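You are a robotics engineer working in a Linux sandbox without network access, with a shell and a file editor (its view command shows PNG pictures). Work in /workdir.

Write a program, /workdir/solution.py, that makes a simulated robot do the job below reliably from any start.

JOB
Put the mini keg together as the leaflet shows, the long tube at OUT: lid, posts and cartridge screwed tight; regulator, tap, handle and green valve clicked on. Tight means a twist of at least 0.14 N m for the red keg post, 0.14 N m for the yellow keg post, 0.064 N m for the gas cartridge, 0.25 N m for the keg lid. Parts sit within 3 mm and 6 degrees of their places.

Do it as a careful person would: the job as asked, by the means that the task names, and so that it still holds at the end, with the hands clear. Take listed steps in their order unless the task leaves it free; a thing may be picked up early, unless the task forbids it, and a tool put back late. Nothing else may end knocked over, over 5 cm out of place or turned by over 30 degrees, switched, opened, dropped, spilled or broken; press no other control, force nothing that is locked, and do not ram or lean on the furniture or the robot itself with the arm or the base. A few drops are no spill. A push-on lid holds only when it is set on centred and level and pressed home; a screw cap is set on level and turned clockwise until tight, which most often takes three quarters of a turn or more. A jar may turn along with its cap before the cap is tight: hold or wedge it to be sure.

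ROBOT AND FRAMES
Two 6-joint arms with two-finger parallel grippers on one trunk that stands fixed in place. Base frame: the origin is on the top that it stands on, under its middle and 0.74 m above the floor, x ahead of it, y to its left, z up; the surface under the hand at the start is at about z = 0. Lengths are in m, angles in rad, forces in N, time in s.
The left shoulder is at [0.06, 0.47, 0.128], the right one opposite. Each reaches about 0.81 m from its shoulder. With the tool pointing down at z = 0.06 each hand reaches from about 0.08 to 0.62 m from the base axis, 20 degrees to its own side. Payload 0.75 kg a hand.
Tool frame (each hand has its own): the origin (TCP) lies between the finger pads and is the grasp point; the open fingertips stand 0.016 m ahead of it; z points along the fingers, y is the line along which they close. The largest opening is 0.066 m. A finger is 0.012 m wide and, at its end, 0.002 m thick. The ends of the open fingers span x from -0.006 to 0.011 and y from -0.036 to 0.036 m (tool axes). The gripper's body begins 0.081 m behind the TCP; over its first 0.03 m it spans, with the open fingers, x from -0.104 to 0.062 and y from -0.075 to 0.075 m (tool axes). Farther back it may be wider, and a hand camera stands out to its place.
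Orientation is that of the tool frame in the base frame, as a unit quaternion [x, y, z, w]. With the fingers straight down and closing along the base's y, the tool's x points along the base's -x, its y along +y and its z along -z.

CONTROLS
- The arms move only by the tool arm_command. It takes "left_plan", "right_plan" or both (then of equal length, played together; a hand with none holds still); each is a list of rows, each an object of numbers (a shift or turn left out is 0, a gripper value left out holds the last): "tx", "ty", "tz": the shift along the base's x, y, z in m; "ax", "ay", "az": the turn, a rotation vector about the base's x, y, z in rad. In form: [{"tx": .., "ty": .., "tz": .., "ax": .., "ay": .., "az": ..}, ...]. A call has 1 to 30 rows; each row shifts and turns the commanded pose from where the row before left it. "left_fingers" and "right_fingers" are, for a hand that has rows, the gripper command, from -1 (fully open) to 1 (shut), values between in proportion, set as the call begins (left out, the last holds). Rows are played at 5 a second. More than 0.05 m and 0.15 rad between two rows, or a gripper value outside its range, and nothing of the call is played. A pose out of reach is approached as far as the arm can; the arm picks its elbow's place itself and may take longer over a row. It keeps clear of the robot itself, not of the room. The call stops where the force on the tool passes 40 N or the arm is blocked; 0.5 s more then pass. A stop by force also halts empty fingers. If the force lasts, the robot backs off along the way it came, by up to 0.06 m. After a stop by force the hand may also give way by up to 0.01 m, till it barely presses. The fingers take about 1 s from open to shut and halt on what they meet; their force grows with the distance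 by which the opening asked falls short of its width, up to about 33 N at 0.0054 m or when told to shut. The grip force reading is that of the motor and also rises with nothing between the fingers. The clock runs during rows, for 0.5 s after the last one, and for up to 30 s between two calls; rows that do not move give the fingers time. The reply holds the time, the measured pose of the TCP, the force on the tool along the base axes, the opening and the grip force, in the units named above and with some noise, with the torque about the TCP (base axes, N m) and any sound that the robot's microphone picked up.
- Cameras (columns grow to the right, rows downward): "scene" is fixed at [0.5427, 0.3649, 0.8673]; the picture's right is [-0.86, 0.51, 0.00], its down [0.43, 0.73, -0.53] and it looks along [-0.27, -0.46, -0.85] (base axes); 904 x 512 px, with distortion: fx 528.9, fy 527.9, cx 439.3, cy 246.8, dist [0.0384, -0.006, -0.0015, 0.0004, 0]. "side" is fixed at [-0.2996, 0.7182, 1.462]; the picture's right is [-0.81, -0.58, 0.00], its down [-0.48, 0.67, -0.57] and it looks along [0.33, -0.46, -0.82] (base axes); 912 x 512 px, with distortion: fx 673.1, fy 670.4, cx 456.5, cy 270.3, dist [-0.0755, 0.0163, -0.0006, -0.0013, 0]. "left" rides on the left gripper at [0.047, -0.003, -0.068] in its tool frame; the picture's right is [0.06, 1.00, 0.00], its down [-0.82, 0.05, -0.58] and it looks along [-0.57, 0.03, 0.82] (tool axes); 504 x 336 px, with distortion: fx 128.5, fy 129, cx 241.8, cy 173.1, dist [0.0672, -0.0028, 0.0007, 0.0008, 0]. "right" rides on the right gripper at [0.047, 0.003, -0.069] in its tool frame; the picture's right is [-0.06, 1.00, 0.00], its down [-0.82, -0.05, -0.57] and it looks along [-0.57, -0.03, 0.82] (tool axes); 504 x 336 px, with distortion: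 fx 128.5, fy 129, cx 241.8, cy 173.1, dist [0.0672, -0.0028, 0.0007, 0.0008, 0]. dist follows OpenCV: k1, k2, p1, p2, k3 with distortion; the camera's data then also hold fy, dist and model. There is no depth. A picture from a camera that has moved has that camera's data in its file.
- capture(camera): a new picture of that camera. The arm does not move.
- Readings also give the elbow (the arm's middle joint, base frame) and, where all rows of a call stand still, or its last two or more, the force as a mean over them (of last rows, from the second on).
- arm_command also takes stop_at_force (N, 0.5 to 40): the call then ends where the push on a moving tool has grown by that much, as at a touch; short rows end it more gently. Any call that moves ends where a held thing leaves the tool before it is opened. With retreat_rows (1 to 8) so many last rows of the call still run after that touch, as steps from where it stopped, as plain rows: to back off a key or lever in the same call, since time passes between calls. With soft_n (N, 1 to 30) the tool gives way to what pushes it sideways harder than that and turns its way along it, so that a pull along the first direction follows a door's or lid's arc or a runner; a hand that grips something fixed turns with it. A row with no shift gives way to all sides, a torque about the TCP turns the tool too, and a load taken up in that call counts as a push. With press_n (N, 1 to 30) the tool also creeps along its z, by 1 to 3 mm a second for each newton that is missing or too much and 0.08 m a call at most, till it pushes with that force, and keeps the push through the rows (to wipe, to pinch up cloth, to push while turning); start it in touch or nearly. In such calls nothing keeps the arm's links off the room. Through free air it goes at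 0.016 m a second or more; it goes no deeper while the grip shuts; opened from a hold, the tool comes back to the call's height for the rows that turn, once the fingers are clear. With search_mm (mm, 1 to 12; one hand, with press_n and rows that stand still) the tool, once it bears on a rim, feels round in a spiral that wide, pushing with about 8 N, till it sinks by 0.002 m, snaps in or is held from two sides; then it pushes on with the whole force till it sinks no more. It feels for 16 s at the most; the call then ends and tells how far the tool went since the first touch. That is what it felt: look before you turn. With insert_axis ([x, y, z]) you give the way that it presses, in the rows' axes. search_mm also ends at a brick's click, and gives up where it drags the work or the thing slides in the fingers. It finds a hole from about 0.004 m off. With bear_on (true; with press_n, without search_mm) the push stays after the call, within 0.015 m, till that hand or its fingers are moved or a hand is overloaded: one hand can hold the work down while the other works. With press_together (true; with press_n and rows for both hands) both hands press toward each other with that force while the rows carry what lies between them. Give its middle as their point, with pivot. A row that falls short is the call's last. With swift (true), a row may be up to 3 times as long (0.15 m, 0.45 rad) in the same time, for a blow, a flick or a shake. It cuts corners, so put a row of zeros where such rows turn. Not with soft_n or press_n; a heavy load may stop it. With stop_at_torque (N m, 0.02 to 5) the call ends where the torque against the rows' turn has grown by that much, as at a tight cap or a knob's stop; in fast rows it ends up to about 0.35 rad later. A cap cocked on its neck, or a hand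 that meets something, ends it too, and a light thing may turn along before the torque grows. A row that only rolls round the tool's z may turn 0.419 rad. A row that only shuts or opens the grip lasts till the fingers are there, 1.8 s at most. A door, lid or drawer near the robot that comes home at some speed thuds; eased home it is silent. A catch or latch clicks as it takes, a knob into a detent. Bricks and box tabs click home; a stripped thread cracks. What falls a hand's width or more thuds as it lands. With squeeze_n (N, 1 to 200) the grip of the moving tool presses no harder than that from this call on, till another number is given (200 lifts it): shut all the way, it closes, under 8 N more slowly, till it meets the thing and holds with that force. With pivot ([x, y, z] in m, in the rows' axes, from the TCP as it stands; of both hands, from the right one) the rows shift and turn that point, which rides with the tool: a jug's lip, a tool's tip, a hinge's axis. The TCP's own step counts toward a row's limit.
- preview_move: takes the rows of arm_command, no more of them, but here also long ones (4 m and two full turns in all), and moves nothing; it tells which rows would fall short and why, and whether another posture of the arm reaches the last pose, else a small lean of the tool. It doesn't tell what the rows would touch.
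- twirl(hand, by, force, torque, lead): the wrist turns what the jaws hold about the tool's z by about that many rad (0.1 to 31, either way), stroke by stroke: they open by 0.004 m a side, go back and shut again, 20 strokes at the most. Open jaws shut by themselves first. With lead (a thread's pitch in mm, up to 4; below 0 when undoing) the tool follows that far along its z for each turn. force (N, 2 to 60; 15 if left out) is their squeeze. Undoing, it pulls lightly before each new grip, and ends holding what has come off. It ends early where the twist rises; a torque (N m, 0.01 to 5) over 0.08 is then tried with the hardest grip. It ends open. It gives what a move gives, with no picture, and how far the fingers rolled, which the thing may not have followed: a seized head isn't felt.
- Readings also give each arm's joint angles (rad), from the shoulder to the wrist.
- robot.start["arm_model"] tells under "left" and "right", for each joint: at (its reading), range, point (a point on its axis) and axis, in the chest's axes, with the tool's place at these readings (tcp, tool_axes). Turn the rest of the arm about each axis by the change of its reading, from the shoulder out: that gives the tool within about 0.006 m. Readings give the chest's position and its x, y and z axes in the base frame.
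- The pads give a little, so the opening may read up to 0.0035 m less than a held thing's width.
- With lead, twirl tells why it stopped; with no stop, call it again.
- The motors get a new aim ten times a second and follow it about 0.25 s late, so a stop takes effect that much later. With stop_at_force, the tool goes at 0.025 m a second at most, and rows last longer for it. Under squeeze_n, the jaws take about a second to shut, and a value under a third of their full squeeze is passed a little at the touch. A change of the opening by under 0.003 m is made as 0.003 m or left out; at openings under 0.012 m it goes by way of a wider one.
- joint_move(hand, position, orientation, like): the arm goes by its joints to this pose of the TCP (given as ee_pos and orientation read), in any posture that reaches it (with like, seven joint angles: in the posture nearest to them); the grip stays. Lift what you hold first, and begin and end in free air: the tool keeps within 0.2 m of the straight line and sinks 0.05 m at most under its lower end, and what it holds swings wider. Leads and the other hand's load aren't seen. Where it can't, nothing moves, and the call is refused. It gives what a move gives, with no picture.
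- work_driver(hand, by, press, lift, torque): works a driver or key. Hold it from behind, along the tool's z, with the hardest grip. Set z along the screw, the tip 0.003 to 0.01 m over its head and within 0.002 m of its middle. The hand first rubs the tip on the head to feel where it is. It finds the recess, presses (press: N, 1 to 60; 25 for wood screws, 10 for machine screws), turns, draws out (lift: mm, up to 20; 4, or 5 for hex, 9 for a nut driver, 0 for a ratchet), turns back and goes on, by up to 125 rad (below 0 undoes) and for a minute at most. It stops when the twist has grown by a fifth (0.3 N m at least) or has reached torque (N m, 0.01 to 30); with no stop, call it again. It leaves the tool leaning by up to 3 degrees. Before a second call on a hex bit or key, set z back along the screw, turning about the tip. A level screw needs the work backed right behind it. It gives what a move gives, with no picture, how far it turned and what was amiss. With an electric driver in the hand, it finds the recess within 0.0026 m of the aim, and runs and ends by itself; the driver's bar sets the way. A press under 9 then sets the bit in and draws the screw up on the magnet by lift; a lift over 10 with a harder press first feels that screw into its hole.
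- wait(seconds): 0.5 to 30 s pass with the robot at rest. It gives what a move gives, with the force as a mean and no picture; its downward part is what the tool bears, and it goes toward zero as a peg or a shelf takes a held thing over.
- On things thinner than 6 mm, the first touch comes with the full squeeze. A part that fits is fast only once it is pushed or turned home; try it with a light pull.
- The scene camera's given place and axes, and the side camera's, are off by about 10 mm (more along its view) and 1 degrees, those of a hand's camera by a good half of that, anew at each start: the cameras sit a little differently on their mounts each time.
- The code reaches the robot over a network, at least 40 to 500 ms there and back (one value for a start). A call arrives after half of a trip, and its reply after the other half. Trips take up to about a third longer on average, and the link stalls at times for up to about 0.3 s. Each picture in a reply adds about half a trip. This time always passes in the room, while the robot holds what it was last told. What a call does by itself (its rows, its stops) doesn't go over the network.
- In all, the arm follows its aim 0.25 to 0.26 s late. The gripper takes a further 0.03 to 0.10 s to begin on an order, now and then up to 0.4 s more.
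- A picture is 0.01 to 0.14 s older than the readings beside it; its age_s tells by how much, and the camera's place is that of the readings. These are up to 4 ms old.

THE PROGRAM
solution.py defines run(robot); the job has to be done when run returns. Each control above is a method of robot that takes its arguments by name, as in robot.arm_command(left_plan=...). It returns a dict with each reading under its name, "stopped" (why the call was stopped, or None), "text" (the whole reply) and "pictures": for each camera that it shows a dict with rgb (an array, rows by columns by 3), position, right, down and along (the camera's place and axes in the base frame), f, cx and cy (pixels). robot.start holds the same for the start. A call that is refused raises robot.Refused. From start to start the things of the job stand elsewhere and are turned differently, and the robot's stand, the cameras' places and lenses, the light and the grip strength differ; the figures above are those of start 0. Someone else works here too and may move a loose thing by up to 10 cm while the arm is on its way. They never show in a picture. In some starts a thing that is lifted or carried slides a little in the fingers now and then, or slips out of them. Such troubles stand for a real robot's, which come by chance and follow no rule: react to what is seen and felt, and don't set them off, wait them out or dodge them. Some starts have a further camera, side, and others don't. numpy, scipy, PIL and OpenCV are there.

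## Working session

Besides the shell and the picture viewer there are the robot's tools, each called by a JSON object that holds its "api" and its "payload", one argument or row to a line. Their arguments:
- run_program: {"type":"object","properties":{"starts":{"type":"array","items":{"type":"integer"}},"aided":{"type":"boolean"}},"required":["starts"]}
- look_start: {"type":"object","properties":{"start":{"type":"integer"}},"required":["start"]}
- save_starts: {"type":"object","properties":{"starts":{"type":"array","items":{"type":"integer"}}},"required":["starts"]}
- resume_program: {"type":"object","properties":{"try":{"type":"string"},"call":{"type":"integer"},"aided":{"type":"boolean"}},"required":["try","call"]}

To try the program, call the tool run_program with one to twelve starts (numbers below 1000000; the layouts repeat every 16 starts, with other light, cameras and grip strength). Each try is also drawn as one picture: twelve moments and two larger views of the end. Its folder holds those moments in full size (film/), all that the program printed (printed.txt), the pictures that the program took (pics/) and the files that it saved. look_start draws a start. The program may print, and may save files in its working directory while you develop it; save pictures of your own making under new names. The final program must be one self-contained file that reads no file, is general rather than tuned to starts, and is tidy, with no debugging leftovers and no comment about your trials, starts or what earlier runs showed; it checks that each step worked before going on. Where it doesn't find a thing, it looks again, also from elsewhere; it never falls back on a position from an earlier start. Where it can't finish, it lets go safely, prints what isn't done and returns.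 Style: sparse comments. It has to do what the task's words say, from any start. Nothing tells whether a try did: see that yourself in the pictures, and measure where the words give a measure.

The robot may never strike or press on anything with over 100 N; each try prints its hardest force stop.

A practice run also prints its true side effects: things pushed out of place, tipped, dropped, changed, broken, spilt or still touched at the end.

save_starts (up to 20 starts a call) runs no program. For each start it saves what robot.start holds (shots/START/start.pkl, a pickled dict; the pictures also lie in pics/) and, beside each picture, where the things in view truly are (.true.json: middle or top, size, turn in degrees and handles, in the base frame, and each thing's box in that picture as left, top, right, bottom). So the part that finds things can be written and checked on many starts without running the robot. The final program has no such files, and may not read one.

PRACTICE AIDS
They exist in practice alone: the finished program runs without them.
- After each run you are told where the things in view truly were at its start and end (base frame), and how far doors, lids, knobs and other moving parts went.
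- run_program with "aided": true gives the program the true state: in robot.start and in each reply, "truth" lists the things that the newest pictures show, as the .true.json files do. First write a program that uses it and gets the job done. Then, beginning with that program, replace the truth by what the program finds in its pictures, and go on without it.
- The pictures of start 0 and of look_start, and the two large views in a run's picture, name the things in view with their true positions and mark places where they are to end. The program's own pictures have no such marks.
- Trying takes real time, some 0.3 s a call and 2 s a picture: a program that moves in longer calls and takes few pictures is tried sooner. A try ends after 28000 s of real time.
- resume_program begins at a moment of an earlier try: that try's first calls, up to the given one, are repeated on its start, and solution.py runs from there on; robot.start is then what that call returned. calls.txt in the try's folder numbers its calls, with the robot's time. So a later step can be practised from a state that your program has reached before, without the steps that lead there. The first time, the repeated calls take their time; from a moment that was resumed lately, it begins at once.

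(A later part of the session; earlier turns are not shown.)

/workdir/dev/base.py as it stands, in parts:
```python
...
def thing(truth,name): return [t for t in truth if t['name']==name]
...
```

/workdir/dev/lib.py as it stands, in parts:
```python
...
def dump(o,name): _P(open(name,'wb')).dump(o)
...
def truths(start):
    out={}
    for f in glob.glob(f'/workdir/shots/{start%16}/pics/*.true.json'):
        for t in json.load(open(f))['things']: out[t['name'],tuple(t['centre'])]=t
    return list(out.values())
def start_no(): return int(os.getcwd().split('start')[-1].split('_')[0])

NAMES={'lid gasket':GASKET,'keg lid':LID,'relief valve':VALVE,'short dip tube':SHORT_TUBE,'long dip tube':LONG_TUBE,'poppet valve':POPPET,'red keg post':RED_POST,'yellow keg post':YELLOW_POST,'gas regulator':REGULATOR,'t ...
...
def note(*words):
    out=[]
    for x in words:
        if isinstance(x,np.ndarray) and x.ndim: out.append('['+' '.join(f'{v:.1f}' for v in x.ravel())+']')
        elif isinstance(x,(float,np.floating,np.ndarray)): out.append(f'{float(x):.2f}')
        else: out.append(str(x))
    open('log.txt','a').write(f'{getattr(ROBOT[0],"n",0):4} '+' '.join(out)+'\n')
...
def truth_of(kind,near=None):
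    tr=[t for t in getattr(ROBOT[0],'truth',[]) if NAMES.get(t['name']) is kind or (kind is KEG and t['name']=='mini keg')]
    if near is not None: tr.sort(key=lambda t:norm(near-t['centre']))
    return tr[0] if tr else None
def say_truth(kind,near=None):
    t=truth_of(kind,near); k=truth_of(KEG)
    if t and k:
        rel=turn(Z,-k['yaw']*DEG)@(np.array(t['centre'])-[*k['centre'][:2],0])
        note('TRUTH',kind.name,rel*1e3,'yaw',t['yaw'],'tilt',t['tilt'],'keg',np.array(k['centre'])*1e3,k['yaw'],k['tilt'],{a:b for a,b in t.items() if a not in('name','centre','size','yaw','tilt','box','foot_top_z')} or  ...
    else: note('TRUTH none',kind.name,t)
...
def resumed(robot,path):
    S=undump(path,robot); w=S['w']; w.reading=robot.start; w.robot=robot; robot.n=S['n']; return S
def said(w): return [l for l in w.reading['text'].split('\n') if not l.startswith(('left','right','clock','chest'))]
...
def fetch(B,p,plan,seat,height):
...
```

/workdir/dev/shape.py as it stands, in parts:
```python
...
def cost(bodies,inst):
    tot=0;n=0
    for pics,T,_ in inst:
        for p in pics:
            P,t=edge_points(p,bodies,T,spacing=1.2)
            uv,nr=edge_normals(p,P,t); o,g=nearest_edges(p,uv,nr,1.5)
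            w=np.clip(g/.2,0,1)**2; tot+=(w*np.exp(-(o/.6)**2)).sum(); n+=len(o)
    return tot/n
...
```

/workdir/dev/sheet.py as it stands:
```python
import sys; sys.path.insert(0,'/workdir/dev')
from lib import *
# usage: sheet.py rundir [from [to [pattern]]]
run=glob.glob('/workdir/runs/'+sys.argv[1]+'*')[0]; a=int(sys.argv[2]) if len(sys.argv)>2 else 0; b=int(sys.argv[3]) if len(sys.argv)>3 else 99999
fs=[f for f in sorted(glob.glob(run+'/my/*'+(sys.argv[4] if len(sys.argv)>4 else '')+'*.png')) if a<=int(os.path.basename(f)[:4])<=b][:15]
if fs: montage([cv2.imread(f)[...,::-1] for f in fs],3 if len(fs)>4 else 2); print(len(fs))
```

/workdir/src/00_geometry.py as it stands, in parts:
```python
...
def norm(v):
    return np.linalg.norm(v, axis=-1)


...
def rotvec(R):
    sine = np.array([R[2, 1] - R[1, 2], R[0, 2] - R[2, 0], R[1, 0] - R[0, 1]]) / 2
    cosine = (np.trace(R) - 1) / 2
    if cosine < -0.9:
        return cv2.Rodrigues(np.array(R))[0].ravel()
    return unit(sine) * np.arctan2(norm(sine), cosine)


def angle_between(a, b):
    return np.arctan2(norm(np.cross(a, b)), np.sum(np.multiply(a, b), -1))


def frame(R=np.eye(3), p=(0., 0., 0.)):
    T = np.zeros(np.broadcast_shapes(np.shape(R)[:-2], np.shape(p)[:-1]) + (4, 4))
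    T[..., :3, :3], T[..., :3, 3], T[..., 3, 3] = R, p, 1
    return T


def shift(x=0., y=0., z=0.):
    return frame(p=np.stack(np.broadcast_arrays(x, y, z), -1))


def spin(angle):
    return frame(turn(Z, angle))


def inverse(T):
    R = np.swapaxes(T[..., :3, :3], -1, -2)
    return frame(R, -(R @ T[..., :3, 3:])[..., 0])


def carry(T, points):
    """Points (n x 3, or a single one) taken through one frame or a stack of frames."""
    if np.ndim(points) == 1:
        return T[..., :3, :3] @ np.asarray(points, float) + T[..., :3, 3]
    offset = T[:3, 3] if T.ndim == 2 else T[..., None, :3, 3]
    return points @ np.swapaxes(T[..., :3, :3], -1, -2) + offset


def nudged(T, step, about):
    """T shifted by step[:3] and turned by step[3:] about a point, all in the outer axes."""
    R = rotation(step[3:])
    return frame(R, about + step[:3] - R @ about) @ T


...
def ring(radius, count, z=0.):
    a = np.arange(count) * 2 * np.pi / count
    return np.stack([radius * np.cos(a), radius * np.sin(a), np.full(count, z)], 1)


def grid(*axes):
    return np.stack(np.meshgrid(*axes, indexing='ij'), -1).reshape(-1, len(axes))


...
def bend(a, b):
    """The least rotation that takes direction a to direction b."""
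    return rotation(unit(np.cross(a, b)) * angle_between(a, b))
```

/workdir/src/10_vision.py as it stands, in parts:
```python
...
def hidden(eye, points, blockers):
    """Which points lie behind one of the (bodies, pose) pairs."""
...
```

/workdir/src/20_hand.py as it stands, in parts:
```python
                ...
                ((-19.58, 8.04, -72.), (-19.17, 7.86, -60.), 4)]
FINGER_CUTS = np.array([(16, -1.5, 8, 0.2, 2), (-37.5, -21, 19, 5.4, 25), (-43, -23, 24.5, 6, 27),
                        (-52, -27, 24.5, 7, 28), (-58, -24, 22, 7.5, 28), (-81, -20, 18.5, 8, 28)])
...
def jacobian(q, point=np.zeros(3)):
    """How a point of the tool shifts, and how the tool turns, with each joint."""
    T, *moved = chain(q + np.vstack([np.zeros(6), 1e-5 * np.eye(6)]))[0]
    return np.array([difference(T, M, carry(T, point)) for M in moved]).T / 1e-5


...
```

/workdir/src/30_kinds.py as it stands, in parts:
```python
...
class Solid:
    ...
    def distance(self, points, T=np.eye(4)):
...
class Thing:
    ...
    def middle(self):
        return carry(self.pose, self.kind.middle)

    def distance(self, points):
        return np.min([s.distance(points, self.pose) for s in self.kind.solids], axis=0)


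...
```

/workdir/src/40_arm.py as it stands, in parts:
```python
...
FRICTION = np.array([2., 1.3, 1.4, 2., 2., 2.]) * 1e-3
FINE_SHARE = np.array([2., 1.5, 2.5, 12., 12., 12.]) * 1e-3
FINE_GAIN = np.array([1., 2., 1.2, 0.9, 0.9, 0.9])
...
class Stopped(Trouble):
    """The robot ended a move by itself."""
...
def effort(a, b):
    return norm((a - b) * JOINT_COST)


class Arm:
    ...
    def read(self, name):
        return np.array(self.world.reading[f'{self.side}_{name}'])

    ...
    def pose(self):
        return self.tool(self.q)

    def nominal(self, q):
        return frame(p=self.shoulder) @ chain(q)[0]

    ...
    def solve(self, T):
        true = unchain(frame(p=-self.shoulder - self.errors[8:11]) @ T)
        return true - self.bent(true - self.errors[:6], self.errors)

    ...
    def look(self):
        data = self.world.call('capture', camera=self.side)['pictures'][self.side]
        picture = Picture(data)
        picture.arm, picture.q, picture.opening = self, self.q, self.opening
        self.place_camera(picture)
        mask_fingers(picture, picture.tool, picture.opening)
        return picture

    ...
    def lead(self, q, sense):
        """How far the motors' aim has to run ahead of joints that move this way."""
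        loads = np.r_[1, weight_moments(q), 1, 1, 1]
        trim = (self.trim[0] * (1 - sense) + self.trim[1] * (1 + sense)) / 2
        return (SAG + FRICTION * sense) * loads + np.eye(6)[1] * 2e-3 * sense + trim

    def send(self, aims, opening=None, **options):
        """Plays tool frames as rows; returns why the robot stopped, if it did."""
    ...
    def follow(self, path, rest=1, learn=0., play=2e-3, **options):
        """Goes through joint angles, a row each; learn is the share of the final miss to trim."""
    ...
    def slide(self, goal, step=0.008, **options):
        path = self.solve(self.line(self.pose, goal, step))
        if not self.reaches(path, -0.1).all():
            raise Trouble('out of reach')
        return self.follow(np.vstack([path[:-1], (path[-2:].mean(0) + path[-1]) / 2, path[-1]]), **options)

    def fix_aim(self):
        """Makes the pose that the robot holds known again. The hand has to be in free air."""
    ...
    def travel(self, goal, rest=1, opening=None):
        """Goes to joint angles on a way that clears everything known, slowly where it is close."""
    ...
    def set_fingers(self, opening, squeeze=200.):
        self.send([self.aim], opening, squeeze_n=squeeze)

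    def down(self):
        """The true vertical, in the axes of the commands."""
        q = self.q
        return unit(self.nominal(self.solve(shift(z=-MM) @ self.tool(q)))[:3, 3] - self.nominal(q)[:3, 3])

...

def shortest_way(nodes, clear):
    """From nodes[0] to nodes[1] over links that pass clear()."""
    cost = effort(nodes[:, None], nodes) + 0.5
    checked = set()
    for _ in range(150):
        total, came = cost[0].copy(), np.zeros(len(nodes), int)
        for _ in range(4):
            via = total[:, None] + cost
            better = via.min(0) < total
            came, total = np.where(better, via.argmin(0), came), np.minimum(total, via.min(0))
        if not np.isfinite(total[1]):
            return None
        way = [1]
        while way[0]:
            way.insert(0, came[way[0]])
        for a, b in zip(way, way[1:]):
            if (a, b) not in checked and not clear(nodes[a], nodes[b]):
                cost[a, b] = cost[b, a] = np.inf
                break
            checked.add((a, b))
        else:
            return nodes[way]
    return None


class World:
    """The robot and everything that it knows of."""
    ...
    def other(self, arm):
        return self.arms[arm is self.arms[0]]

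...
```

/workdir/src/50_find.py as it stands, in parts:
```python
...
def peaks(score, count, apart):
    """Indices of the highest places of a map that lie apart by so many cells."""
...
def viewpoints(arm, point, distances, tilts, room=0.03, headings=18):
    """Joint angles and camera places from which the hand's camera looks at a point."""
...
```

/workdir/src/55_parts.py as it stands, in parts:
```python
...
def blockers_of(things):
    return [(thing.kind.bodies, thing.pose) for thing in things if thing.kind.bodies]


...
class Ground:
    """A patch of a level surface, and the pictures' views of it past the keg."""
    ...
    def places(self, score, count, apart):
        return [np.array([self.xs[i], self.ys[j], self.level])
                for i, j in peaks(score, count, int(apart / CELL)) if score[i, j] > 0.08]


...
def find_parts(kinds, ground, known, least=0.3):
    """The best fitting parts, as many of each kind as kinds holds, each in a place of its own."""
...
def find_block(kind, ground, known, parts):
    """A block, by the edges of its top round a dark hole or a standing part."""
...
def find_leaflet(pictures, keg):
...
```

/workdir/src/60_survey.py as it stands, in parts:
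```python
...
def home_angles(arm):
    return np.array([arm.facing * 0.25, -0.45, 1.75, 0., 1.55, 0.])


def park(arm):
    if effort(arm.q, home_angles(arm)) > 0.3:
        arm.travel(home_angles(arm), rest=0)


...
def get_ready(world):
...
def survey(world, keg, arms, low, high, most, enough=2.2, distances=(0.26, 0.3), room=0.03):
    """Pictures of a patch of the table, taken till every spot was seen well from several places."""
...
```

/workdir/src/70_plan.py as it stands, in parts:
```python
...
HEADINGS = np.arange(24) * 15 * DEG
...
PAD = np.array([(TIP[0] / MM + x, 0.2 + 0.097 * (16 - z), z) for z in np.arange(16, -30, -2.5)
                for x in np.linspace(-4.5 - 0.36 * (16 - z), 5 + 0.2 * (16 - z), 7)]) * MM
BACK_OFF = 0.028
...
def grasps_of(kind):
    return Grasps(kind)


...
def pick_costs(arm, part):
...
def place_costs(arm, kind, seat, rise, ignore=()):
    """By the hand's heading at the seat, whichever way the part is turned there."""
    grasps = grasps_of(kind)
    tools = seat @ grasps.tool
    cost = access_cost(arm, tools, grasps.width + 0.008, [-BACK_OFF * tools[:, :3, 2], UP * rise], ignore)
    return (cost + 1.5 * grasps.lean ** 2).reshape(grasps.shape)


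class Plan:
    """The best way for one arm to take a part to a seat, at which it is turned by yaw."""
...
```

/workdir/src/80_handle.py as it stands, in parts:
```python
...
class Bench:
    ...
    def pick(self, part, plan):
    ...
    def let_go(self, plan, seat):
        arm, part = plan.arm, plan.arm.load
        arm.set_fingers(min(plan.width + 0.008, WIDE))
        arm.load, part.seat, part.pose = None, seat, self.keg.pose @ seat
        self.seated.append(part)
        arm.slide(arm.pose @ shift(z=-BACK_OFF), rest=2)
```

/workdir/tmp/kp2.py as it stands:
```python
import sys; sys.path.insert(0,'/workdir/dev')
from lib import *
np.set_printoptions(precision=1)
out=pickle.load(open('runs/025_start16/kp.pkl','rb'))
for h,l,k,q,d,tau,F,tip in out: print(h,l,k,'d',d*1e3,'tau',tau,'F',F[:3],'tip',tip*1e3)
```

```bash
cd /workdir; sed -i 's/024_/025_/' tmp/kp2.py; python3 tmp/kp2.py | tr -s ' '; cat runs/025_start16/log.txt
```

```text
180 0 4 d [0. 1.9 1.5 0.1 1.7 0. ] tau [ 0. -4.4 -3.4 0. -0.3 0. ] F [ 2.1 0.1 11.6] tip [ 430.1 -469.6 1.7]
180 0 8 d [0. 7.9 5.7 0.2 1.8 0. ] tau [-0. -5.5 -4.3 -0. -0.4 0. ] F [ 3. 0. 14.2] tip [ 430.1 -469.6 1.7]
180 0 14 d [ 0. 16.9 11.3 0.4 2.9 0. ] tau [-0.2 -6.9 -5.1 -0.1 -0.5 0. ] F [ 2.5 -0.4 17.8] tip [ 430. -469.6 1.5]
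180 0 20 d [ 0. 25.8 17.1 0.6 4.5 0. ] tau [ -0.1 -10. -7.6 -0. -0.6 0. ] F [ 4.2 0. 26.1] tip [ 430.1 -469.6 1.3]
180 0 26 d [ 0. 34.6 23.4 0.7 4.9 0. ] tau [ -0.1 -11.6 -8.1 0. -0.5 0. ] F [ 2.6 -0.2 30.2] tip [ 430.1 -469.6 1.2]
180 0 14 d [-0.3 17.3 10.6 1.3 4.4 0. ] tau [-0.2 -8.3 -5.6 -0. -0.3 0. ] F [ 1.2 -0.4 21.7] tip [ 430.1 -469.7 1.4]
180 0 4 d [-0.3 1.4 2.4 1. 0.1 0. ] tau [ 0.2 -4.2 -2.8 0.1 0. 0. ] F [ 0.7 0.5 11.4] tip [ 430. -469.7 1.7]
90 0 4 d [ 0. 1.8 1.9 -0.2 1.2 -0. ] tau [ 0. -4.2 -3.3 0. -0.3 0. ] F [ 2. 0.1 10.9] tip [ 430.5 -469.5 1.7]
90 0 8 d [ 0. 7.6 6.1 -0.3 1.6 -0. ] tau [ 0. -5.1 -3.9 -0.1 -0.4 -0.1] F [ 2.2 0. 13.3] tip [ 430.5 -469.5 1.7]
90 0 14 d [ 0. 16.4 12.5 -0.6 2.3 -0.1] tau [-0.1 -7.3 -5.6 0. -0.7 0. ] F [ 3.2 -0.1 18.4] tip [ 430.5 -469.5 1.6]
90 0 20 d [ 0. 25.8 17.5 -0.8 5.1 -0.1] tau [ -0.1 -10.7 -7.8 0. -0.7 0.1] F [ 3.3 -0.2 27.8] tip [ 430.5 -469.5 1.4]
90 0 26 d [-0.2 34.7 23.2 -1.2 7.3 -0.1] tau [ -0.1 -12.2 -9.6 0.1 -1.2 0. ] F [ 5.7 -0.2 31.1] tip [ 430.5 -469.4 1.1]
90 0 14 d [-0.2 17. 11.1 -0.7 4.5 -0.1] tau [ 0.1 -8.1 -6.3 0.1 -0.7 0. ] F [ 3.5 0.5 20.9] tip [ 430.5 -469.4 1.4]
90 0 4 d [ 0.2 1.9 1.7 -0.1 1. -0. ] tau [ 0.1 -2.8 -1.7 0. -0.1 -0. ] F [-0.6 0.3 7.3] tip [ 430.4 -469.6 1.7]
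90 20 4 d [-1.5 1.4 1.3 7.8 -1. -3. ] tau [ 0.2 -3.8 -3. -0.5 -0.1 0. ] F [2.3 0.9 9.7] tip [ 430.4 -469.7 3.9]
90 20 8 d [-1.7 7.5 4.5 10.6 -1.8 -7. ] tau [-0.2 -5. -3.5 -0.8 -0. 0. ] F [ 1.7 -0.5 12.9] tip [ 430.3 -469.6 3.9]
90 20 14 d [-2.1 16.5 9.6 16.3 -2. -7.1] tau [-0.1 -7.9 -5.2 -1.1 0.3 0.1] F [ 1.7 0. 21.1] tip [ 430.4 -469.7 3.7]
90 20 20 d [-2.1 24.9 15.5 20.4 -3. -7.1] tau [ 0.3 -10.1 -7.1 -1.3 0.1 0.1] F [ 3.1 1.2 26.5] tip [ 430.4 -469.7 3.6]
90 20 26 d [-1.7 33.6 20.5 24.4 -2.6 -7.1] tau [ 0.2 -11.4 -7.7 -1.6 0.2 0. ] F [ 2.3 0.5 29.8] tip [ 430.3 -469.7 3.3]
90 20 14 d [-1.1 16. 9.6 14.7 -1.8 -5.1] tau [ 0.1 -7.8 -4.9 -1.1 0.4 -0. ] F [ 0.4 0.2 21. ] tip [ 430.2 -469.8 3.5]
90 20 4 d [-1.2 1.8 -0.3 8. 1.1 -5. ] tau [ 0.1 -4. -3.2 -0.7 -0.1 0. ] F [ 2.4 0.3 10.3] tip [ 430.3 -469.8 3.7]
90 55 4 d [-0.2 0.1 0.7 7.3 -6.1 -1. ] tau [ 0.7 -3.7 -2.3 -1.2 1. -0. ] F [ 2.3 2.3 10.2] tip [ 429.1 -469.3 6.9]
90 55 8 d [ -0.9 5. 2.5 14.4 -10.4 -1. ] tau [-0.1 -4.4 -2.1 -1.5 1.6 0. ] F [ 1.4 0. 12.8] tip [ 429.2 -469.3 6.9]
90 55 14 d [ -0.8 13.2 5.6 22.4 -15.5 -1.1] tau [-0.1 -6.3 -2.6 -1.9 2.3 0.1] F [ 0.4 -0.3 18.1] tip [ 429.2 -469.3 6.7]
90 55 20 d [ -0.7 21. 9.1 30.4 -21.6 -3.1] tau [ 0.4 -8.9 -4.4 -2.9 3. 0. ] F [ 2.8 1.7 25.4] tip [ 429.2 -469.3 6.5]
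90 55 26 d [ -1. 29. 12.5 38.2 -27.9 -3.1] tau [ -0.2 -10.5 -4.1 -3.2 4. 0. ] F [ 0. -0.5 30.6] tip [ 429.1 -469.2 6.4]
90 55 14 d [ -1.2 12.5 6. 22.3 -16.8 -3.1] tau [ 0. -6.8 -3.5 -2.3 2.1 0.1] F [ 2.8 0.5 18.8] tip [ 429.1 -469.2 6.6]
90 55 4 d [-1.6 -0.8 -0.5 10.6 -6.9 -3. ] tau [-0. -2.6 -1.3 -1. 0.7 -0. ] F [ 0.9 -0.4 7.3] tip [ 429.1 -469.4 6.9]
90 -55 4 d [-4.3 2.3 1.2 -3.5 2.2 -9. ] tau [ 0.1 -4.3 -2.6 0.3 -0. 0.1] F [ 1.7 0.2 10.6] tip [ 435.6 -441.7 21.3]
90 -55 8 d [-6.6 7.4 3.8 -1.2 -1.6 -9. ] tau [ 0.9 -5.8 -2.7 0.5 0.4 0.1] F [ 0.2 2.6 14.7] tip [ 434.3 -441.5 20.2]
90 -55 14 d [-7. 15.6 7. -9.5 -6.1 -9. ] tau [ 0.5 -8. -4.1 0.5 0.5 0.1] F [ 0.9 1.1 20.4] tip [ 434.3 -441.4 19.9]
90 -55 20 d [-11.6 23.7 11.4 -6. -7.7 -12. ] tau [ 1. -10. -4.7 0.6 0.8 0.1] F [ 0.1 2.6 25.5] tip [ 433.2 -441.3 18. ]
90 -55 26 d [-14.5 32. 15.5 -8.2 -8.6 -17. ] tau [ 1.7 -12.2 -5.7 0.9 1.1 0.2] F [ 0.6 4.4 31.2] tip [ 433.1 -441.3 16.7]
90 -55 14 d [-13.8 16.1 8.2 4. 3.4 -17. ] tau [ 0.8 -7.4 -3.8 0.2 0.1 0.1] F [ 1.1 2.1 18.2] tip [ 433.9 -441.1 17.5]
90 -55 4 d [ -9.2 3.8 0.6 8.5 8.1 -12. ] tau [-0. -4.1 -2.5 0.2 -0.2 0. ] F [ 1.6 -0.1 9.8] tip [ 434.4 -441.4 19.6]
180 -45 4 d [ 0. -1.1 0. 0.1 -6.6 0. ] tau [-0.3 -4.1 -1.6 -0.2 1.3 0. ] F [ 1.4 -0.7 10.3] tip [ 431.1 -470.4 5.8]
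180 -45 8 d [ 0. 4.7 2.1 0.2 -11.2 0. ] tau [-0.1 -6.3 -3.4 -0.1 1.4 -0. ] F [ 5.8 -0.3 15. ] tip [ 431.1 -470.4 5.7]
180 -45 14 d [ 0. 13.6 5.2 0.3 -18.1 0.1] tau [-0.1 -7.3 -2.3 -0. 2.8 0. ] F [-0.2 -0.2 19.1] tip [ 431.1 -470.4 5.6]
180 -45 20 d [ -0. 23. 7.2 0.4 -23.7 0.1] tau [ 0.2 -10.6 -4.2 0.1 3.5 -0. ] F [ 3.7 0.5 27.2] tip [ 431. -470.4 5.4]
180 -45 26 d [ 0.2 33.2 8.9 0.6 -28.5 0.1] tau [ -0.3 -12.2 -4.1 -0.2 4.5 0. ] F [ 0.8 -0.7 31.8] tip [ 431.1 -470.5 5.3]
180 -45 14 d [ 0.2 15.8 2.6 0.4 -14.8 0.1] tau [ 0.3 -8.4 -3.8 0.1 2.4 -0. ] F [ 4.6 0.7 20.9] tip [ 431.1 -470.5 5.6]
180 -45 4 d [ 0.2 0.1 -1.3 0.2 -5.2 0. ] tau [-0.3 -3.3 -1. -0.1 1.2 0. ] F [-0.9 -0.7 8.7] tip [ 431.1 -470.5 5.8]cat: runs/025_start16/log.txt: No such file or directory
```

```bash
cd /workdir; python3 - <<'E'
import re
p='src/20_hand.py'; s=open(p).read()
s=s.replace("np.array([(16, -1.5, 8, 0.2, 2), (-37.5","np.array([(16, -3, 9.3, 0.2, 2), (10, -4, 9.3, 0.8, 4.6), (-37.5")
open(p,'w').write(s)
p='src/70_plan.py'; s=open(p).read()
s=s.replace("for x in np.linspace(-4.5 - 0.36 * (16 - z), 5 + 0.2 * (16 - z), 7)]) * MM","for x in np.linspace(min(-6, -4.5 - 0.36 * (16 - z)), max(6, 5 + 0.2 * (16 - z)), 7)]) * MM")
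s+='''

def free_spots(world, part, count=2):
    """For each arm, roomy places on the table that it reaches with ease."""
    xs, ys = np.arange(0.14, 0.5, 0.01), np.arange(-0.5, 0.26, 0.01)
    cells = grid(xs, ys, [0.01]).reshape(len(xs), -1, 3)
    room = np.min([thing.distance(cells) for thing in world.things if thing is not part], axis=0)
    spots = []
    for arm in world.arms:
        ease = np.minimum(room, 0.11) - 0.3 * np.abs(norm((cells - arm.shoulder)[..., :2]) - 0.38)
        spots += [cells[k] * [1, 1, 0] for k in peaks(ease, count, 8) if room[k] > 0.035]
    return spots


def way_round(world, part, picks, places, yaw_cost):
    """A pose on the table from which the part can be seated, and the plan that takes it there."""
    start, kind, best = part.pose, part.kind, (np.inf, None, None)
    lying = shift(*-part.middle[:2], -carry(start, kind.skin)[:, 2].min()) @ start
    yaws = [0] if kind.round and start[2, 2] > 0.95 else HEADINGS[::3]
    for spot, yaw in itertools.product(free_spots(world, part), yaws):
        part.pose = frame(p=spot) @ spin(yaw) @ lying
        again = {arm: pick_costs(arm, part) for arm in world.arms}
        first, second = (min(plans, key=lambda plan: plan.cost) for plans in (
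            [Plan(arm, picks[arm] + again[arm], 0 * grasps_of(kind).cost.reshape(again[arm].shape), kind, 0 * yaw_cost)
             for arm in world.arms],
            [Plan(arm, again[arm], places[arm], kind, yaw_cost) for arm in world.arms]))
        if first.cost + second.cost < best[0]:
            best = first.cost + second.cost, first, part.pose
    part.pose = start
    return best
'''
open(p,'w').write(s)
p='src/40_arm.py'; s=open(p).read()
a=s.index("    def down(self):"); b=s.index("def shortest_way")
s=s[:a]+'''    def strained(self, q, point, force, sense=0.):
        """The aim at which a point of the tool, held at q, presses down with this force."""
        give = -force * jacobian(q, point)[2] / STIFFNESS
        return q + give + self.lead(q, np.clip(sense + give / 0.002, -1, 1))

    def press(self, q, point, forces):
        stopped = self.send([self.nominal(self.strained(q, point, force)) for force in forces])
        if stopped:
            raise Stopped(stopped)


'''+s[b:]
s=s.replace("FINE_SHARE =","STIFFNESS = np.array([100., 250., 240., 75., 130., 40.])\nFINE_SHARE =")
open(p,'w').write(s)
E
cat tmp/p1.py
```

```text
import sys; sys.path.insert(0,'/workdir/dev')
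from lib import *
SE=[(GASKET,0,114,15),(LID,0,120,15),(VALVE,0,128,15),(SHORT_TUBE,-58,90,40),(LONG_TUBE,58,20,110),(POPPET,-58,120,15),(POPPET,58,120,15),(RED_POST,-58,116,35),(YELLOW_POST,58,116,35),(REGULATOR,-58,131,25),(TAP,58,131,25),(CARTRIDGE,-58,163,15),(HANDLE,58,162,15)]
for s in map(int,sys.argv[1:]):
    S=undump(f'tmp/scene{s}.pkl'); w=S['w']; keg=S['keg']; parts=S['parts']; t0=time.time(); out=[]
    for kind,x,z,rise in SE:
        p=[p for p in parts if p.kind is kind]
        if not p: out.append(kind.name+' MISSING'); continue
        p=p[0]; parts.remove(p); seat=keg.pose@shift(x*MM,0,z*MM)
        yc=np.where(HEADINGS==0,0,0 if kind.round else 3.)
        lift=0.025 if 'tube' in kind.name else 0
        plans=[Plan(a,pick_costs(a,p),place_costs(a,kind,shift(z=lift)@seat,rise*MM-lift,[p]),kind,yc) for a in w.arms]
        b=min(plans,key=lambda p:p.cost)
        out.append(f'{kind.name[:4]} {b.arm.side[0]}{b.cost:.1f} b{b.lean/DEG:.0f} h{b.point[2]*1e3:.0f}'+('' if kind.round else f' y{b.yaw/DEG:.0f}'))
        p.pose=seat
    d=[norm((carry(keg.pose,np.array([x,0,0]))-w.arms[0].shoulder)[:2]) for x in (-.058,.058)]
    print(s%16,'IN/OUT',np.round(d,3),round(time.time()-t0),' | '.join(out))
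```

```bash
cd /workdir; cat >> dev/lib.py <<'E'
def rel(B,arm,seat):
    D=inverse(B.keg.pose@seat)@arm.pose@arm.grip; return np.r_[D[:3,3]*1e3,rotvec(bend(UP,D[:3,2]))[:2]/DEG]
def get_plan(B,p,seat,lift=0,rise=0.02):
    w=B.world; keg=B.keg; yc=np.where(HEADINGS==0,0,0 if p.kind.round else 3.)
    low=carry(p.pose,p.kind.skin)[:,2].min(); p.pose=shift(z=-low+(.004 if any(hasattr(t.kind,'holes') and t.distance(p.pose[:3,3]+UP*.005)<0 for t in w.things) else 0))@p.pose
    places={a:place_costs(a,p.kind,keg.pose@seat@shift(z=lift),rise,[p]) for a in w.arms}
    for k in range(2):
        picks={a:pick_costs(a,p) for a in w.arms}
        plan=min([Plan(a,picks[a],places[a],p.kind,yc) for a in w.arms],key=lambda p:p.cost)
        note('====',p.kind.name,plan.arm.side,'cost',plan.cost,'lean',plan.lean/DEG,'depth',plan.depth*1e3,'at',plan.point*1e3,'yaw',plan.yaw/DEG,'low',low*1e3)
        if plan.cost<8 or k: break
        cost,first,M=way_round(w,p,picks,places,yc); note('relay',cost,first.cost,first.arm.side,first.lean/DEG,M[:3,3]*1e3)
        if cost+2>plan.cost: break
        arm=first.arm; park(w.other(arm)); B.pick(p,first)
        goal=M@inverse(arm.grip); arm.travel(arm.solve(shift(z=.025)@goal),1); arm.slide(shift(z=-.001)@goal,step=.005,rest=2)
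        p.pose=arm.pose@arm.grip; arm.set_fingers(first.opening); arm.load=None; arm.slide(arm.pose@shift(z=-BACK_OFF),rest=2)
    assert np.isfinite(plan.cost); return plan
E
cat > solution.py <<'E'
import sys; sys.path.insert(0,'/workdir/dev')
from lib import *
@guarded
def run(robot):
    S=resumed(robot,glob.glob('/workdir/runs/020*/state0.pkl')[0]); w=S['w']; keg=S['keg']; B=S['B']; plan=S['plan']; arm=plan.arm; seat=S['seat']; parts=S['parts']
    def log(tag,kind):
        snd=said(w); arm.look(); t=truth_of(kind)
        note(tag,'q6',arm.q[5],'F',arm.read('wrist_force'),'Mz',arm.read('torque')[2],'z',t['centre'][2]*1e3,t['yaw'],t['tilt'],'o',arm.opening*1e3,snd)
    axis=(keg.pose@seat)[:3,3]
    robot.n=176; arm.aim=arm.nominal(arm.q); q0=arm.q; T=arm.pose
    for k in range(1,30):
        q=arm.solve(nudged(T,np.r_[0,0,0,0,0,-.06*k],axis))
        if q[5]>2.85: break
        arm.press(q,TIP,[6,6]); log(k,LID)
        if abs(arm.read('torque')[2])>.5: break
    arm.follow([arm.q]); B.let_go(plan,shift(z=.118)); arm.fix_aim()
    dump(dict(w=w,keg=keg,parts=parts,B=B,n=robot.n),'state1.pkl')
    p=[p for p in parts if p.kind is VALVE][0]; seat=shift(z=.126)
    note('valve',p.pose[:3,2],p.middle*1e3)
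    plan=get_plan(B,p,seat,0.002); arm=plan.arm; seat=seat@spin(plan.yaw)
    goal=fetch(B,p,plan,seat,0.0085); arm.look(); say_truth(VALVE); note('rel',rel(B,arm,seat))
    dump(dict(w=w,keg=keg,parts=parts,B=B,n=robot.n,plan=plan,seat=seat,goal=goal),'state2.pkl')
    for d in (2,4,6,8,10):
        arm.slide(shift(z=-d*MM)@goal,step=.002,rest=2); snd=said(w); arm.look(); note('down',d,rel(B,arm,seat),arm.read('wrist_force'),snd); say_truth(VALVE)
    B.aim(plan,seat,0); note('rel',rel(B,arm,seat))
    q=arm.q
    for f in (5,10,15,20,25):
        arm.press(q,arm.grip[:3,3],[f]*3); snd=said(w); arm.look(); note('press',f,rel(B,arm,seat),arm.read('wrist_force'),snd); say_truth(VALVE)
    arm.follow([arm.q]); B.aim(plan,seat,0); note('rel',rel(B,arm,seat))
    B.let_go(plan,seat); arm.look(); say_truth(VALVE)
    dump(dict(w=w,keg=keg,parts=parts,B=B,n=robot.n),'state3.pkl')
E
```

```text
(no output)
```

{"api": "resume_program", "payload": {
  "try": "022_start16",
  "call": 176,
  "aided": true
}}

```text
start 16: the program ran to its end; ended at 383 s after 110 calls; force stops 0; side effects: none; picture: runs/026_start16/film.png
truly, at the start (base frame, m): mini keg middle [0.326, -0.062, 0.063], turned -90.0 degrees; short dip tube middle [0.519, 0.19, 0.018], turned -118.0 degrees; long dip tube middle [0.419, 0.212, 0.057], turned -100.0 degrees; poppet valve middle [0.361, 0.274, 0.013], turned -21.0 degrees; poppet valve middle [0.138, 0.19, 0.013], turned 131.0 degrees; lid gasket middle [0.328, -0.399, 0.003], turned 13.0 degrees; keg lid middle [0.258, -0.274, 0.007], turned 99.0 degrees; relief valve middle [0.459, -0.069, 0.009], turned 28.0 degrees; red keg post middle [0.312, 0.104, 0.013], turned -96.0 degrees; yellow keg post middle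 [0.283, -0.195, 0.013], turned 162.0 degrees; gas regulator middle [0.173, 0.004, 0.014], turned 138.0 degrees; tap coupler middle [0.175, -0.092, 0.01], turned -13.0 degrees; tap handle middle [0.356, -0.291, 0.011], turned -148.0 degrees; gas cartridge middle [0.253, 0.101, 0.036], turned -80.0 degrees; cartridge block middle [0.253, 0.101, 0.015], turned -80.0 degrees; tube block middle [0.41, 0.159, 0.011], turned -100.0 degrees
truly, at the end (base frame, m): mini keg middle [0.327, -0.062, 0.063], turned -90.0 degrees; short dip tube middle [0.519, 0.19, 0.018], turned -118.0 degrees; long dip tube middle [0.419, 0.212, 0.057], turned -100.0 degrees; poppet valve middle [0.361, 0.274, 0.013], turned -21.0 degrees; poppet valve middle [0.138, 0.19, 0.013], turned 131.0 degrees; lid gasket middle [0.326, -0.063, 0.115], turned -112.0 degrees; keg lid middle [0.327, -0.062, 0.125], turned -178.0 degrees; relief valve middle [0.327, -0.063, 0.14], turned -73.0 degrees; red keg post middle [0.312, 0.104, 0.013], turned -96.0 degrees; yellow keg post middle [0.283, -0.195, 0.013], turned 162.0 degrees; gas regulator middle [0.173, 0.004, 0.014], turned 138.0 degrees; tap coupler middle [0.175, -0.092, 0.01], turned -13.0 degrees; tap handle middle [0.356, -0.291, 0.011], turned -148.0 degrees; gas cartridge middle [0.253, 0.101, 0.036], turned -80.0 degrees; valve block middle [0.428, -0.2, 0.008], turned -90.0 degrees; cartridge block middle [0.253, 0.101, 0.015], turned -80.0 degrees
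```

```bash
cd /workdir; cat runs/026*/log.txt | sed 's/ keg \[.*//' | cut -c1-200
```

```text
 178 1 q6 -0.36 F [-4.7 -9.9 13.3] Mz 0.10 z 126.00 -77.00 0 o 52.80 []
 180 2 q6 -0.31 F [-5.6 -10.9 14.4] Mz 0.08 z 126.00 -81.00 0 o 52.80 []
 182 3 q6 -0.24 F [-5.5 -9.6 11.7] Mz 0.10 z 126.00 -84.00 0 o 52.80 []
 184 4 q6 -0.18 F [-5.4 -9.2 11.7] Mz 0.08 z 126.00 -88.00 0 o 52.80 []
 186 5 q6 -0.12 F [-4.8 -9.9 12.5] Mz 0.04 z 126.00 -91.00 0 o 52.80 []
 188 6 q6 -0.05 F [-5.3 -10.1 11.9] Mz 0.02 z 126.00 -95.00 0 o 52.80 []
 190 7 q6 -0.00 F [-4.8 -8.7 11.5] Mz 0.05 z 126.00 -98.00 0 o 52.80 []
 192 8 q6 0.05 F [-4.3 -9.8 11.9] Mz 0.12 z 126.00 -101.00 0 o 52.80 []
 194 9 q6 0.08 F [-4.2 -9.2 11.6] Mz 0.36 z 126.00 -103.00 0 o 52.80 []
 196 10 q6 0.16 F [-5.3 -11.0 11.5] Mz 0.22 z 126.00 -108.00 0 o 52.80 []
 198 11 q6 0.22 F [-4.2 -10.4 11.6] Mz 0.16 z 126.00 -112.00 0 o 52.80 []
 200 12 q6 0.27 F [-4.7 -8.2 12.9] Mz 0.12 z 126.00 -115.00 0 o 52.80 []
 202 13 q6 0.34 F [-5.2 -10.9 11.4] Mz 0.08 z 126.00 -119.00 0 o 52.80 []
 204 14 q6 0.40 F [-4.6 -9.8 11.1] Mz 0.05 z 126.00 -123.00 0 o 52.70 []
 206 15 q6 0.45 F [-4.7 -9.8 9.6] Mz 0.10 z 126.00 -126.00 0 o 52.80 []
 208 16 q6 0.50 F [-3.7 -9.8 10.3] Mz 0.14 z 125.00 -129.00 0 o 52.80 []
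 210 17 q6 0.55 F [-4.4 -8.9 10.6] Mz 0.20 z 125.00 -132.00 0 o 52.80 []
 212 18 q6 0.60 F [-4.1 -10.7 10.6] Mz 0.26 z 125.00 -135.00 0 o 52.90 []
 214 19 q6 0.66 F [-5.4 -10.4 9.7] Mz 0.18 z 125.00 -139.00 0 o 52.90 []
 216 20 q6 0.73 F [-4.7 -11.1 9.2] Mz 0.13 z 125.00 -143.00 0 o 52.80 []
 218 21 q6 0.78 F [-4.4 -10.2 8.6] Mz 0.09 z 125.00 -146.00 0 o 52.80 []
 220 22 q6 0.84 F [-5.9 -10.2 9.4] Mz 0.11 z 125.00 -150.00 0 o 52.80 []
 222 23 q6 0.89 F [-5.5 -12.3 9.0] Mz 0.13 z 125.00 -153.00 0 o 52.70 []
 224 24 q6 0.93 F [-5.7 -12.0 9.0] Mz 0.31 z 125.00 -156.00 0 o 52.80 []
 226 25 q6 0.99 F [-6.2 -12.7 10.3] Mz 0.27 z 125.00 -160.00 0 o 52.80 []
 228 26 q6 1.04 F [-6.4 -13.2 8.0] Mz 0.26 z 125.00 -163.00 0 o 52.90 []
 230 27 q6 1.10 F [-6.5 -12.6 8.0] Mz 0.26 z 125.00 -167.00 0 o 52.90 []
 232 28 q6 1.16 F [-5.7 -11.3 9.8] Mz 0.21 z 125.00 -170.00 0 o 52.90 []
 234 29 q6 1.22 F [-7.3 -13.8 9.8] Mz 0.15 z 125.00 -174.00 0 o 52.90 []
 238 valve [-0.0 -0.0 1.0] [452.9 -73.9 9.7]
 238 ==== green valve right cost 1.31 lean 15.00 depth 8.00 at [-0.0 -0.0 16.0] yaw 15.00 low -1.33
 240 pick fit 0.36 [1.1 -1.8 -1.2 -0.1 0.1 -0.1]
 242 pick fit 0.36 [-0.8 0.6 -1.5 -0.2 0.2 -0.0]
 248 shut [-0.2 0.2 1.7 0.4 -1.7 -1.6] 22.80 17.40 33.20
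 250 held 0.04 22.60 [-0.1 0.2 0.1 5.3 6.3 -0.8]
 252 load 0.28 [-0.7 0.1 0.1 6.0 -37.8 -0.9] [0.5 0.8 1.0 34.7 30.3 30.7]
 252 keg 0.41 [-0.6 -0.4 -0.1 6.4 -6.1 0.4] [0.1 0.1 0.2 4.0 3.3 3.9]
 254 load 0.10 [-0.3 0.0 -0.2 -5.2 0.6 0.7] [0.6 1.0 1.1 56.0 41.5 30.6]
 254 keg 0.53 [-0.1 0.8 0.4 -14.4 -1.0 -17.3] [0.1 0.1 0.2 3.0 3.0 3.3]
 259 hover [0.2 -0.5 1.5 -18.2 1.4 -13.3]
 260 TRUTH green valve [-2.0 1.0 144.0] yaw 42.00 tilt 90
 260 rel [-2.5 0.3 7.4 0.2 0.2]
 262 down 2 [-1.5 0.6 6.8 0.0 -0.8] [-1.9 -2.9 -0.2] []
 262 TRUTH green valve [-2.0 1.0 144.0] yaw 44.00 tilt 91
 264 down 4 [-1.5 0.2 4.4 -0.1 -0.8] [0.2 -0.5 1.9] []
 264 TRUTH green valve [-1.0 1.0 141.0] yaw 44.00 tilt 91
 266 down 6 [-1.5 0.2 4.1 -0.1 -0.8] [-1.3 -3.7 3.4] []
 266 TRUTH green valve [-1.0 1.0 141.0] yaw 44.00 tilt 91
 268 down 8 [-1.8 0.8 4.1 0.1 -0.6] [-1.4 -1.9 11.3] []
 268 TRUTH green valve [-2.0 1.0 141.0] yaw 44.00 tilt 91
 270 down 10 [-1.9 0.9 4.1 0.3 -0.5] [0.1 -1.2 12.4] []
 270 TRUTH green valve [-2.0 1.0 141.0] yaw 44.00 tilt 91
 271 load 0.27 [-0.2 0.0 0.2 -8.8 -32.1 0.9] [0.5 0.7 1.0 40.5 34.0 30.5]
 271 keg 0.49 [-0.9 -0.2 -0.2 7.8 -7.1 7.8] [0.1 0.1 0.2 3.2 2.7 3.4]
 271 rel [-1.4 0.9 3.9 1.2 1.1]
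 273 press 5 [-1.4 0.9 3.8 1.2 1.2] [2.1 4.4 12.3] []
 273 TRUTH green valve [-2.0 1.0 141.0] yaw 43.00 tilt 90
 275 press 10 [-1.3 0.8 3.7 1.3 1.3] [2.0 3.8 16.5] []
 275 TRUTH green valve [-2.0 1.0 141.0] yaw 43.00 tilt 90
 277 press 15 [-1.0 0.7 3.4 1.2 1.2] [1.0 0.8 16.9] []
 277 TRUTH green valve [-1.0 1.0 141.0] yaw 38.00 tilt 89
 279 press 20 [-1.1 0.7 3.2 1.2 1.2] [2.6 2.2 27.9] []
 279 TRUTH green valve [-1.0 1.0 141.0] yaw 37.00 tilt 89
 281 press 25 [-1.1 0.6 3.1 1.1 1.3] [1.8 3.3 30.7] []
 281 TRUTH green valve [-1.0 1.0 141.0] yaw 37.00 tilt 89
 283 load 0.24 [-0.9 0.2 0.7 -11.4 -37.6 1.1] [0.5 0.7 1.0 35.1 34.0 30.5]
 283 keg 0.54 [-0.3 1.0 0.2 -11.0 -2.9 -7.4] [0.1 0.1 0.1 2.7 2.7 3.0]
 283 rel [-2.5 1.5 3.0 2.3 3.2]
 286 TRUTH green valve [1.0 -0.0 140.0] yaw -73.00 tilt 77
```

```bash
cd /workdir; python3 dev/sheet.py 026 238 300
```

```text
7
```

View /workdir/tmp/a.png

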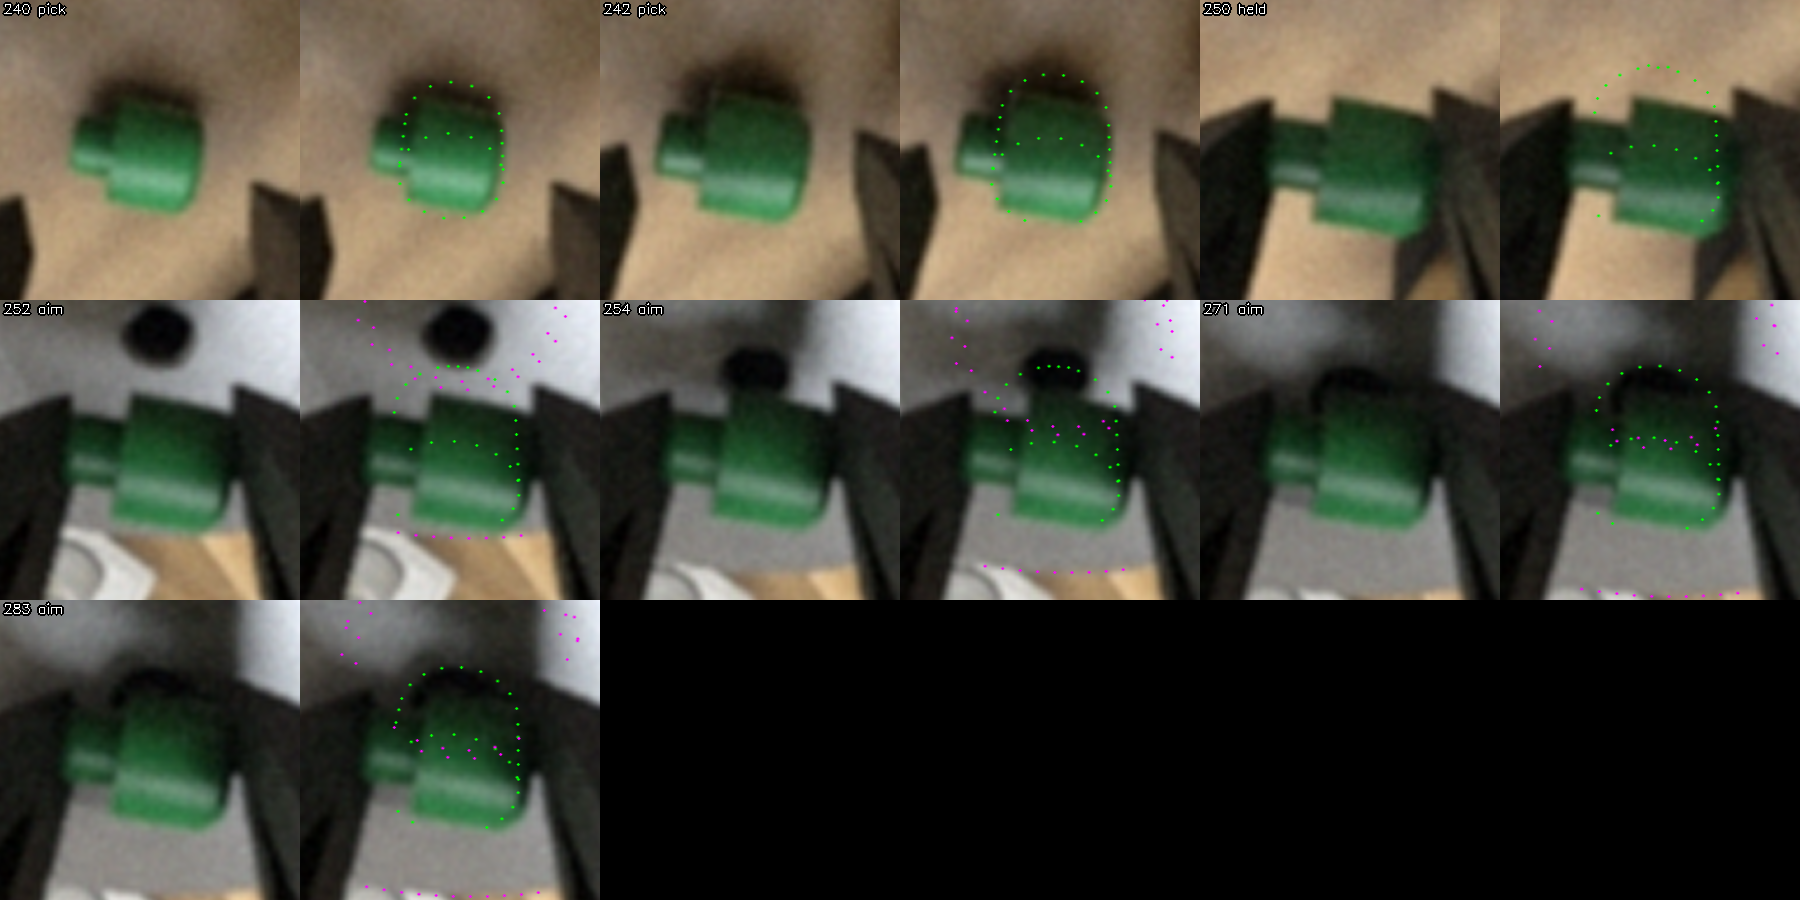

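```bash
cd /workdir; cat > tmp/t1.py <<'E'
import sys; sys.path.insert(0,'/workdir/dev')
from lib import *
import collections
D=collections.defaultdict(list)
for s in range(16):
    for t in truths(s):
        if t['name'] in NAMES: D[t['name']].append((round(t['centre'][2]*1e3),t.get('tilt')))
for k,v in D.items(): print(k,dict(collections.Counter(v)))
print([t for t in truths(0) if 'valve' in t['name']])
E
python3 tmp/t1.py
```

```text
short dip tube {(18, 0): 15, (22, 0): 1}
long dip tube {(57, 0): 16}
poppet valve {(13, 0): 32}
lid gasket {(3, 0): 16}
keg lid {(7, 0): 16}
relief valve {(9, 90): 14, (10, 64): 1, (10, 97): 1}
red keg post {(13, 90): 15, (17, 0): 1}
yellow keg post {(13, 90): 14, (17, 0): 2}
gas regulator {(14, 99): 16}
tap coupler {(10, 98): 16}
tap handle {(11, 87): 16}
gas cartridge {(36, 0): 4, (9, 90): 12}
cartridge block {(15, 0): 6}
valve block {(8, 0): 2}
tube block {(11, 0): 6}
[{'name': 'poppet valve', 'centre': [0.361, 0.274, 0.013], 'size': [0.01, 0.01, 0.025], 'yaw': -21.0, 'tilt': 0, 'foot_top_z': [0.0, 0.025], 'box': [338, 155, 347, 161]}, {'name': 'poppet valve', 'centre': [0.138, 0.19, 0.013], 'size': [0.01, 0.01, 0.025], 'yaw': 131.0, 'tilt': 0, 'foot_top_z': [0.0, 0.025], 'box': [347, 3, 365, 21]}, {'name': 'relief valve', 'centre': [0.459, -0.069, 0.009], 'size': [0.018, 0.018, 0.022], 'yaw': 28.0, 'tilt': 90, 'foot_top_z': [0.0, 0.018]}, {'name': 'valve block', 'centre': [0.428, -0.2, 0.008], 'size': [0.044, 0.044, 0.016], 'yaw': -90.0, 'tilt': 0, 'foot_top_z': [0.0, 0.016]}]
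```

```bash
cd /workdir; cat >> src/60_survey.py <<'E'


def close_views(world, point, count=3):
    """Pictures of a point from nearby, from sides that lie apart."""
    blockers, options = blockers_of(world.things), []
    for arm in world.arms:
        q, eyes = viewpoints(arm, point, (0.14, 0.17), (-45, -30, -15, 0, 15, 30), 0.02)
        free = [not hidden(eye, point + ring(0.012, 5, 0.012), [b for b in blockers if b[0] is KEG.bodies]).any()
                for eye in eyes]
        options.append((arm, q[free], eyes[free]))
    arm, q, eyes = max(options, key=lambda o: len(o[1]) * (1.5 if effort(o[0].q, home_angles(o[0])) > 0.3 else 1))
    park(world.other(arm))
    pictures = []
    for _ in range(count if len(q) else 0):
        apart = np.min([angle_between(eyes - point, p.eye - point) for p in pictures] + [np.full(len(q), 0.8)], axis=0)
        arm.travel(q[np.argmax(apart - 0.1 * effort(q, arm.q) - 3 * norm(eyes - point))], rest=2, opening=WIDE)
        pictures.append(arm.look())
    return pictures
E
cat > solution.py <<'E'
import sys; sys.path.insert(0,'/workdir/dev')
from lib import *
@guarded
def run(robot):
    w=World(robot); keg,sights,unknown=get_ready(w)
    pics=survey(w,keg,w.arms,WORK_LOW,WORK_HIGH,10)
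    leaf=Thing(LEAFLET,find_leaflet(pics,keg).pose)
    G=Ground(pics,WORK_LOW,WORK_HIGH,keg=keg); known=[w.things[0],keg,leaf]
    parts=find_parts(PARTS,G,known,0.1); bl=[]
    for k in BLOCKS: bl.append(find_block(k,G,known+bl,parts))
    w.things=known+bl+parts
    dump(dict(w=w,keg=keg,parts=parts,pics=pics,sights=sights,n=robot.n),'state.pkl')
    close=[]
    for t in sorted([t for t in truths(start_no()) if NAMES.get(t['name']) in PARTS],key=lambda t:t['centre'][1]):
        try: close.append((t,close_views(w,np.array(t['centre']))))
        except Trouble as e: note(t['name'],e)
    dump(dict(w=w,keg=keg,parts=parts,close=close,n=robot.n),'close.pkl')
E
sed -i "s/        print(arm.side, 'calib'.*/        note(arm.side, 'calib', np.median(miss), miss.max(), len(miss), min(f.score for _, f in sights))/" src/60_survey.py
```

```text
(no output)
```

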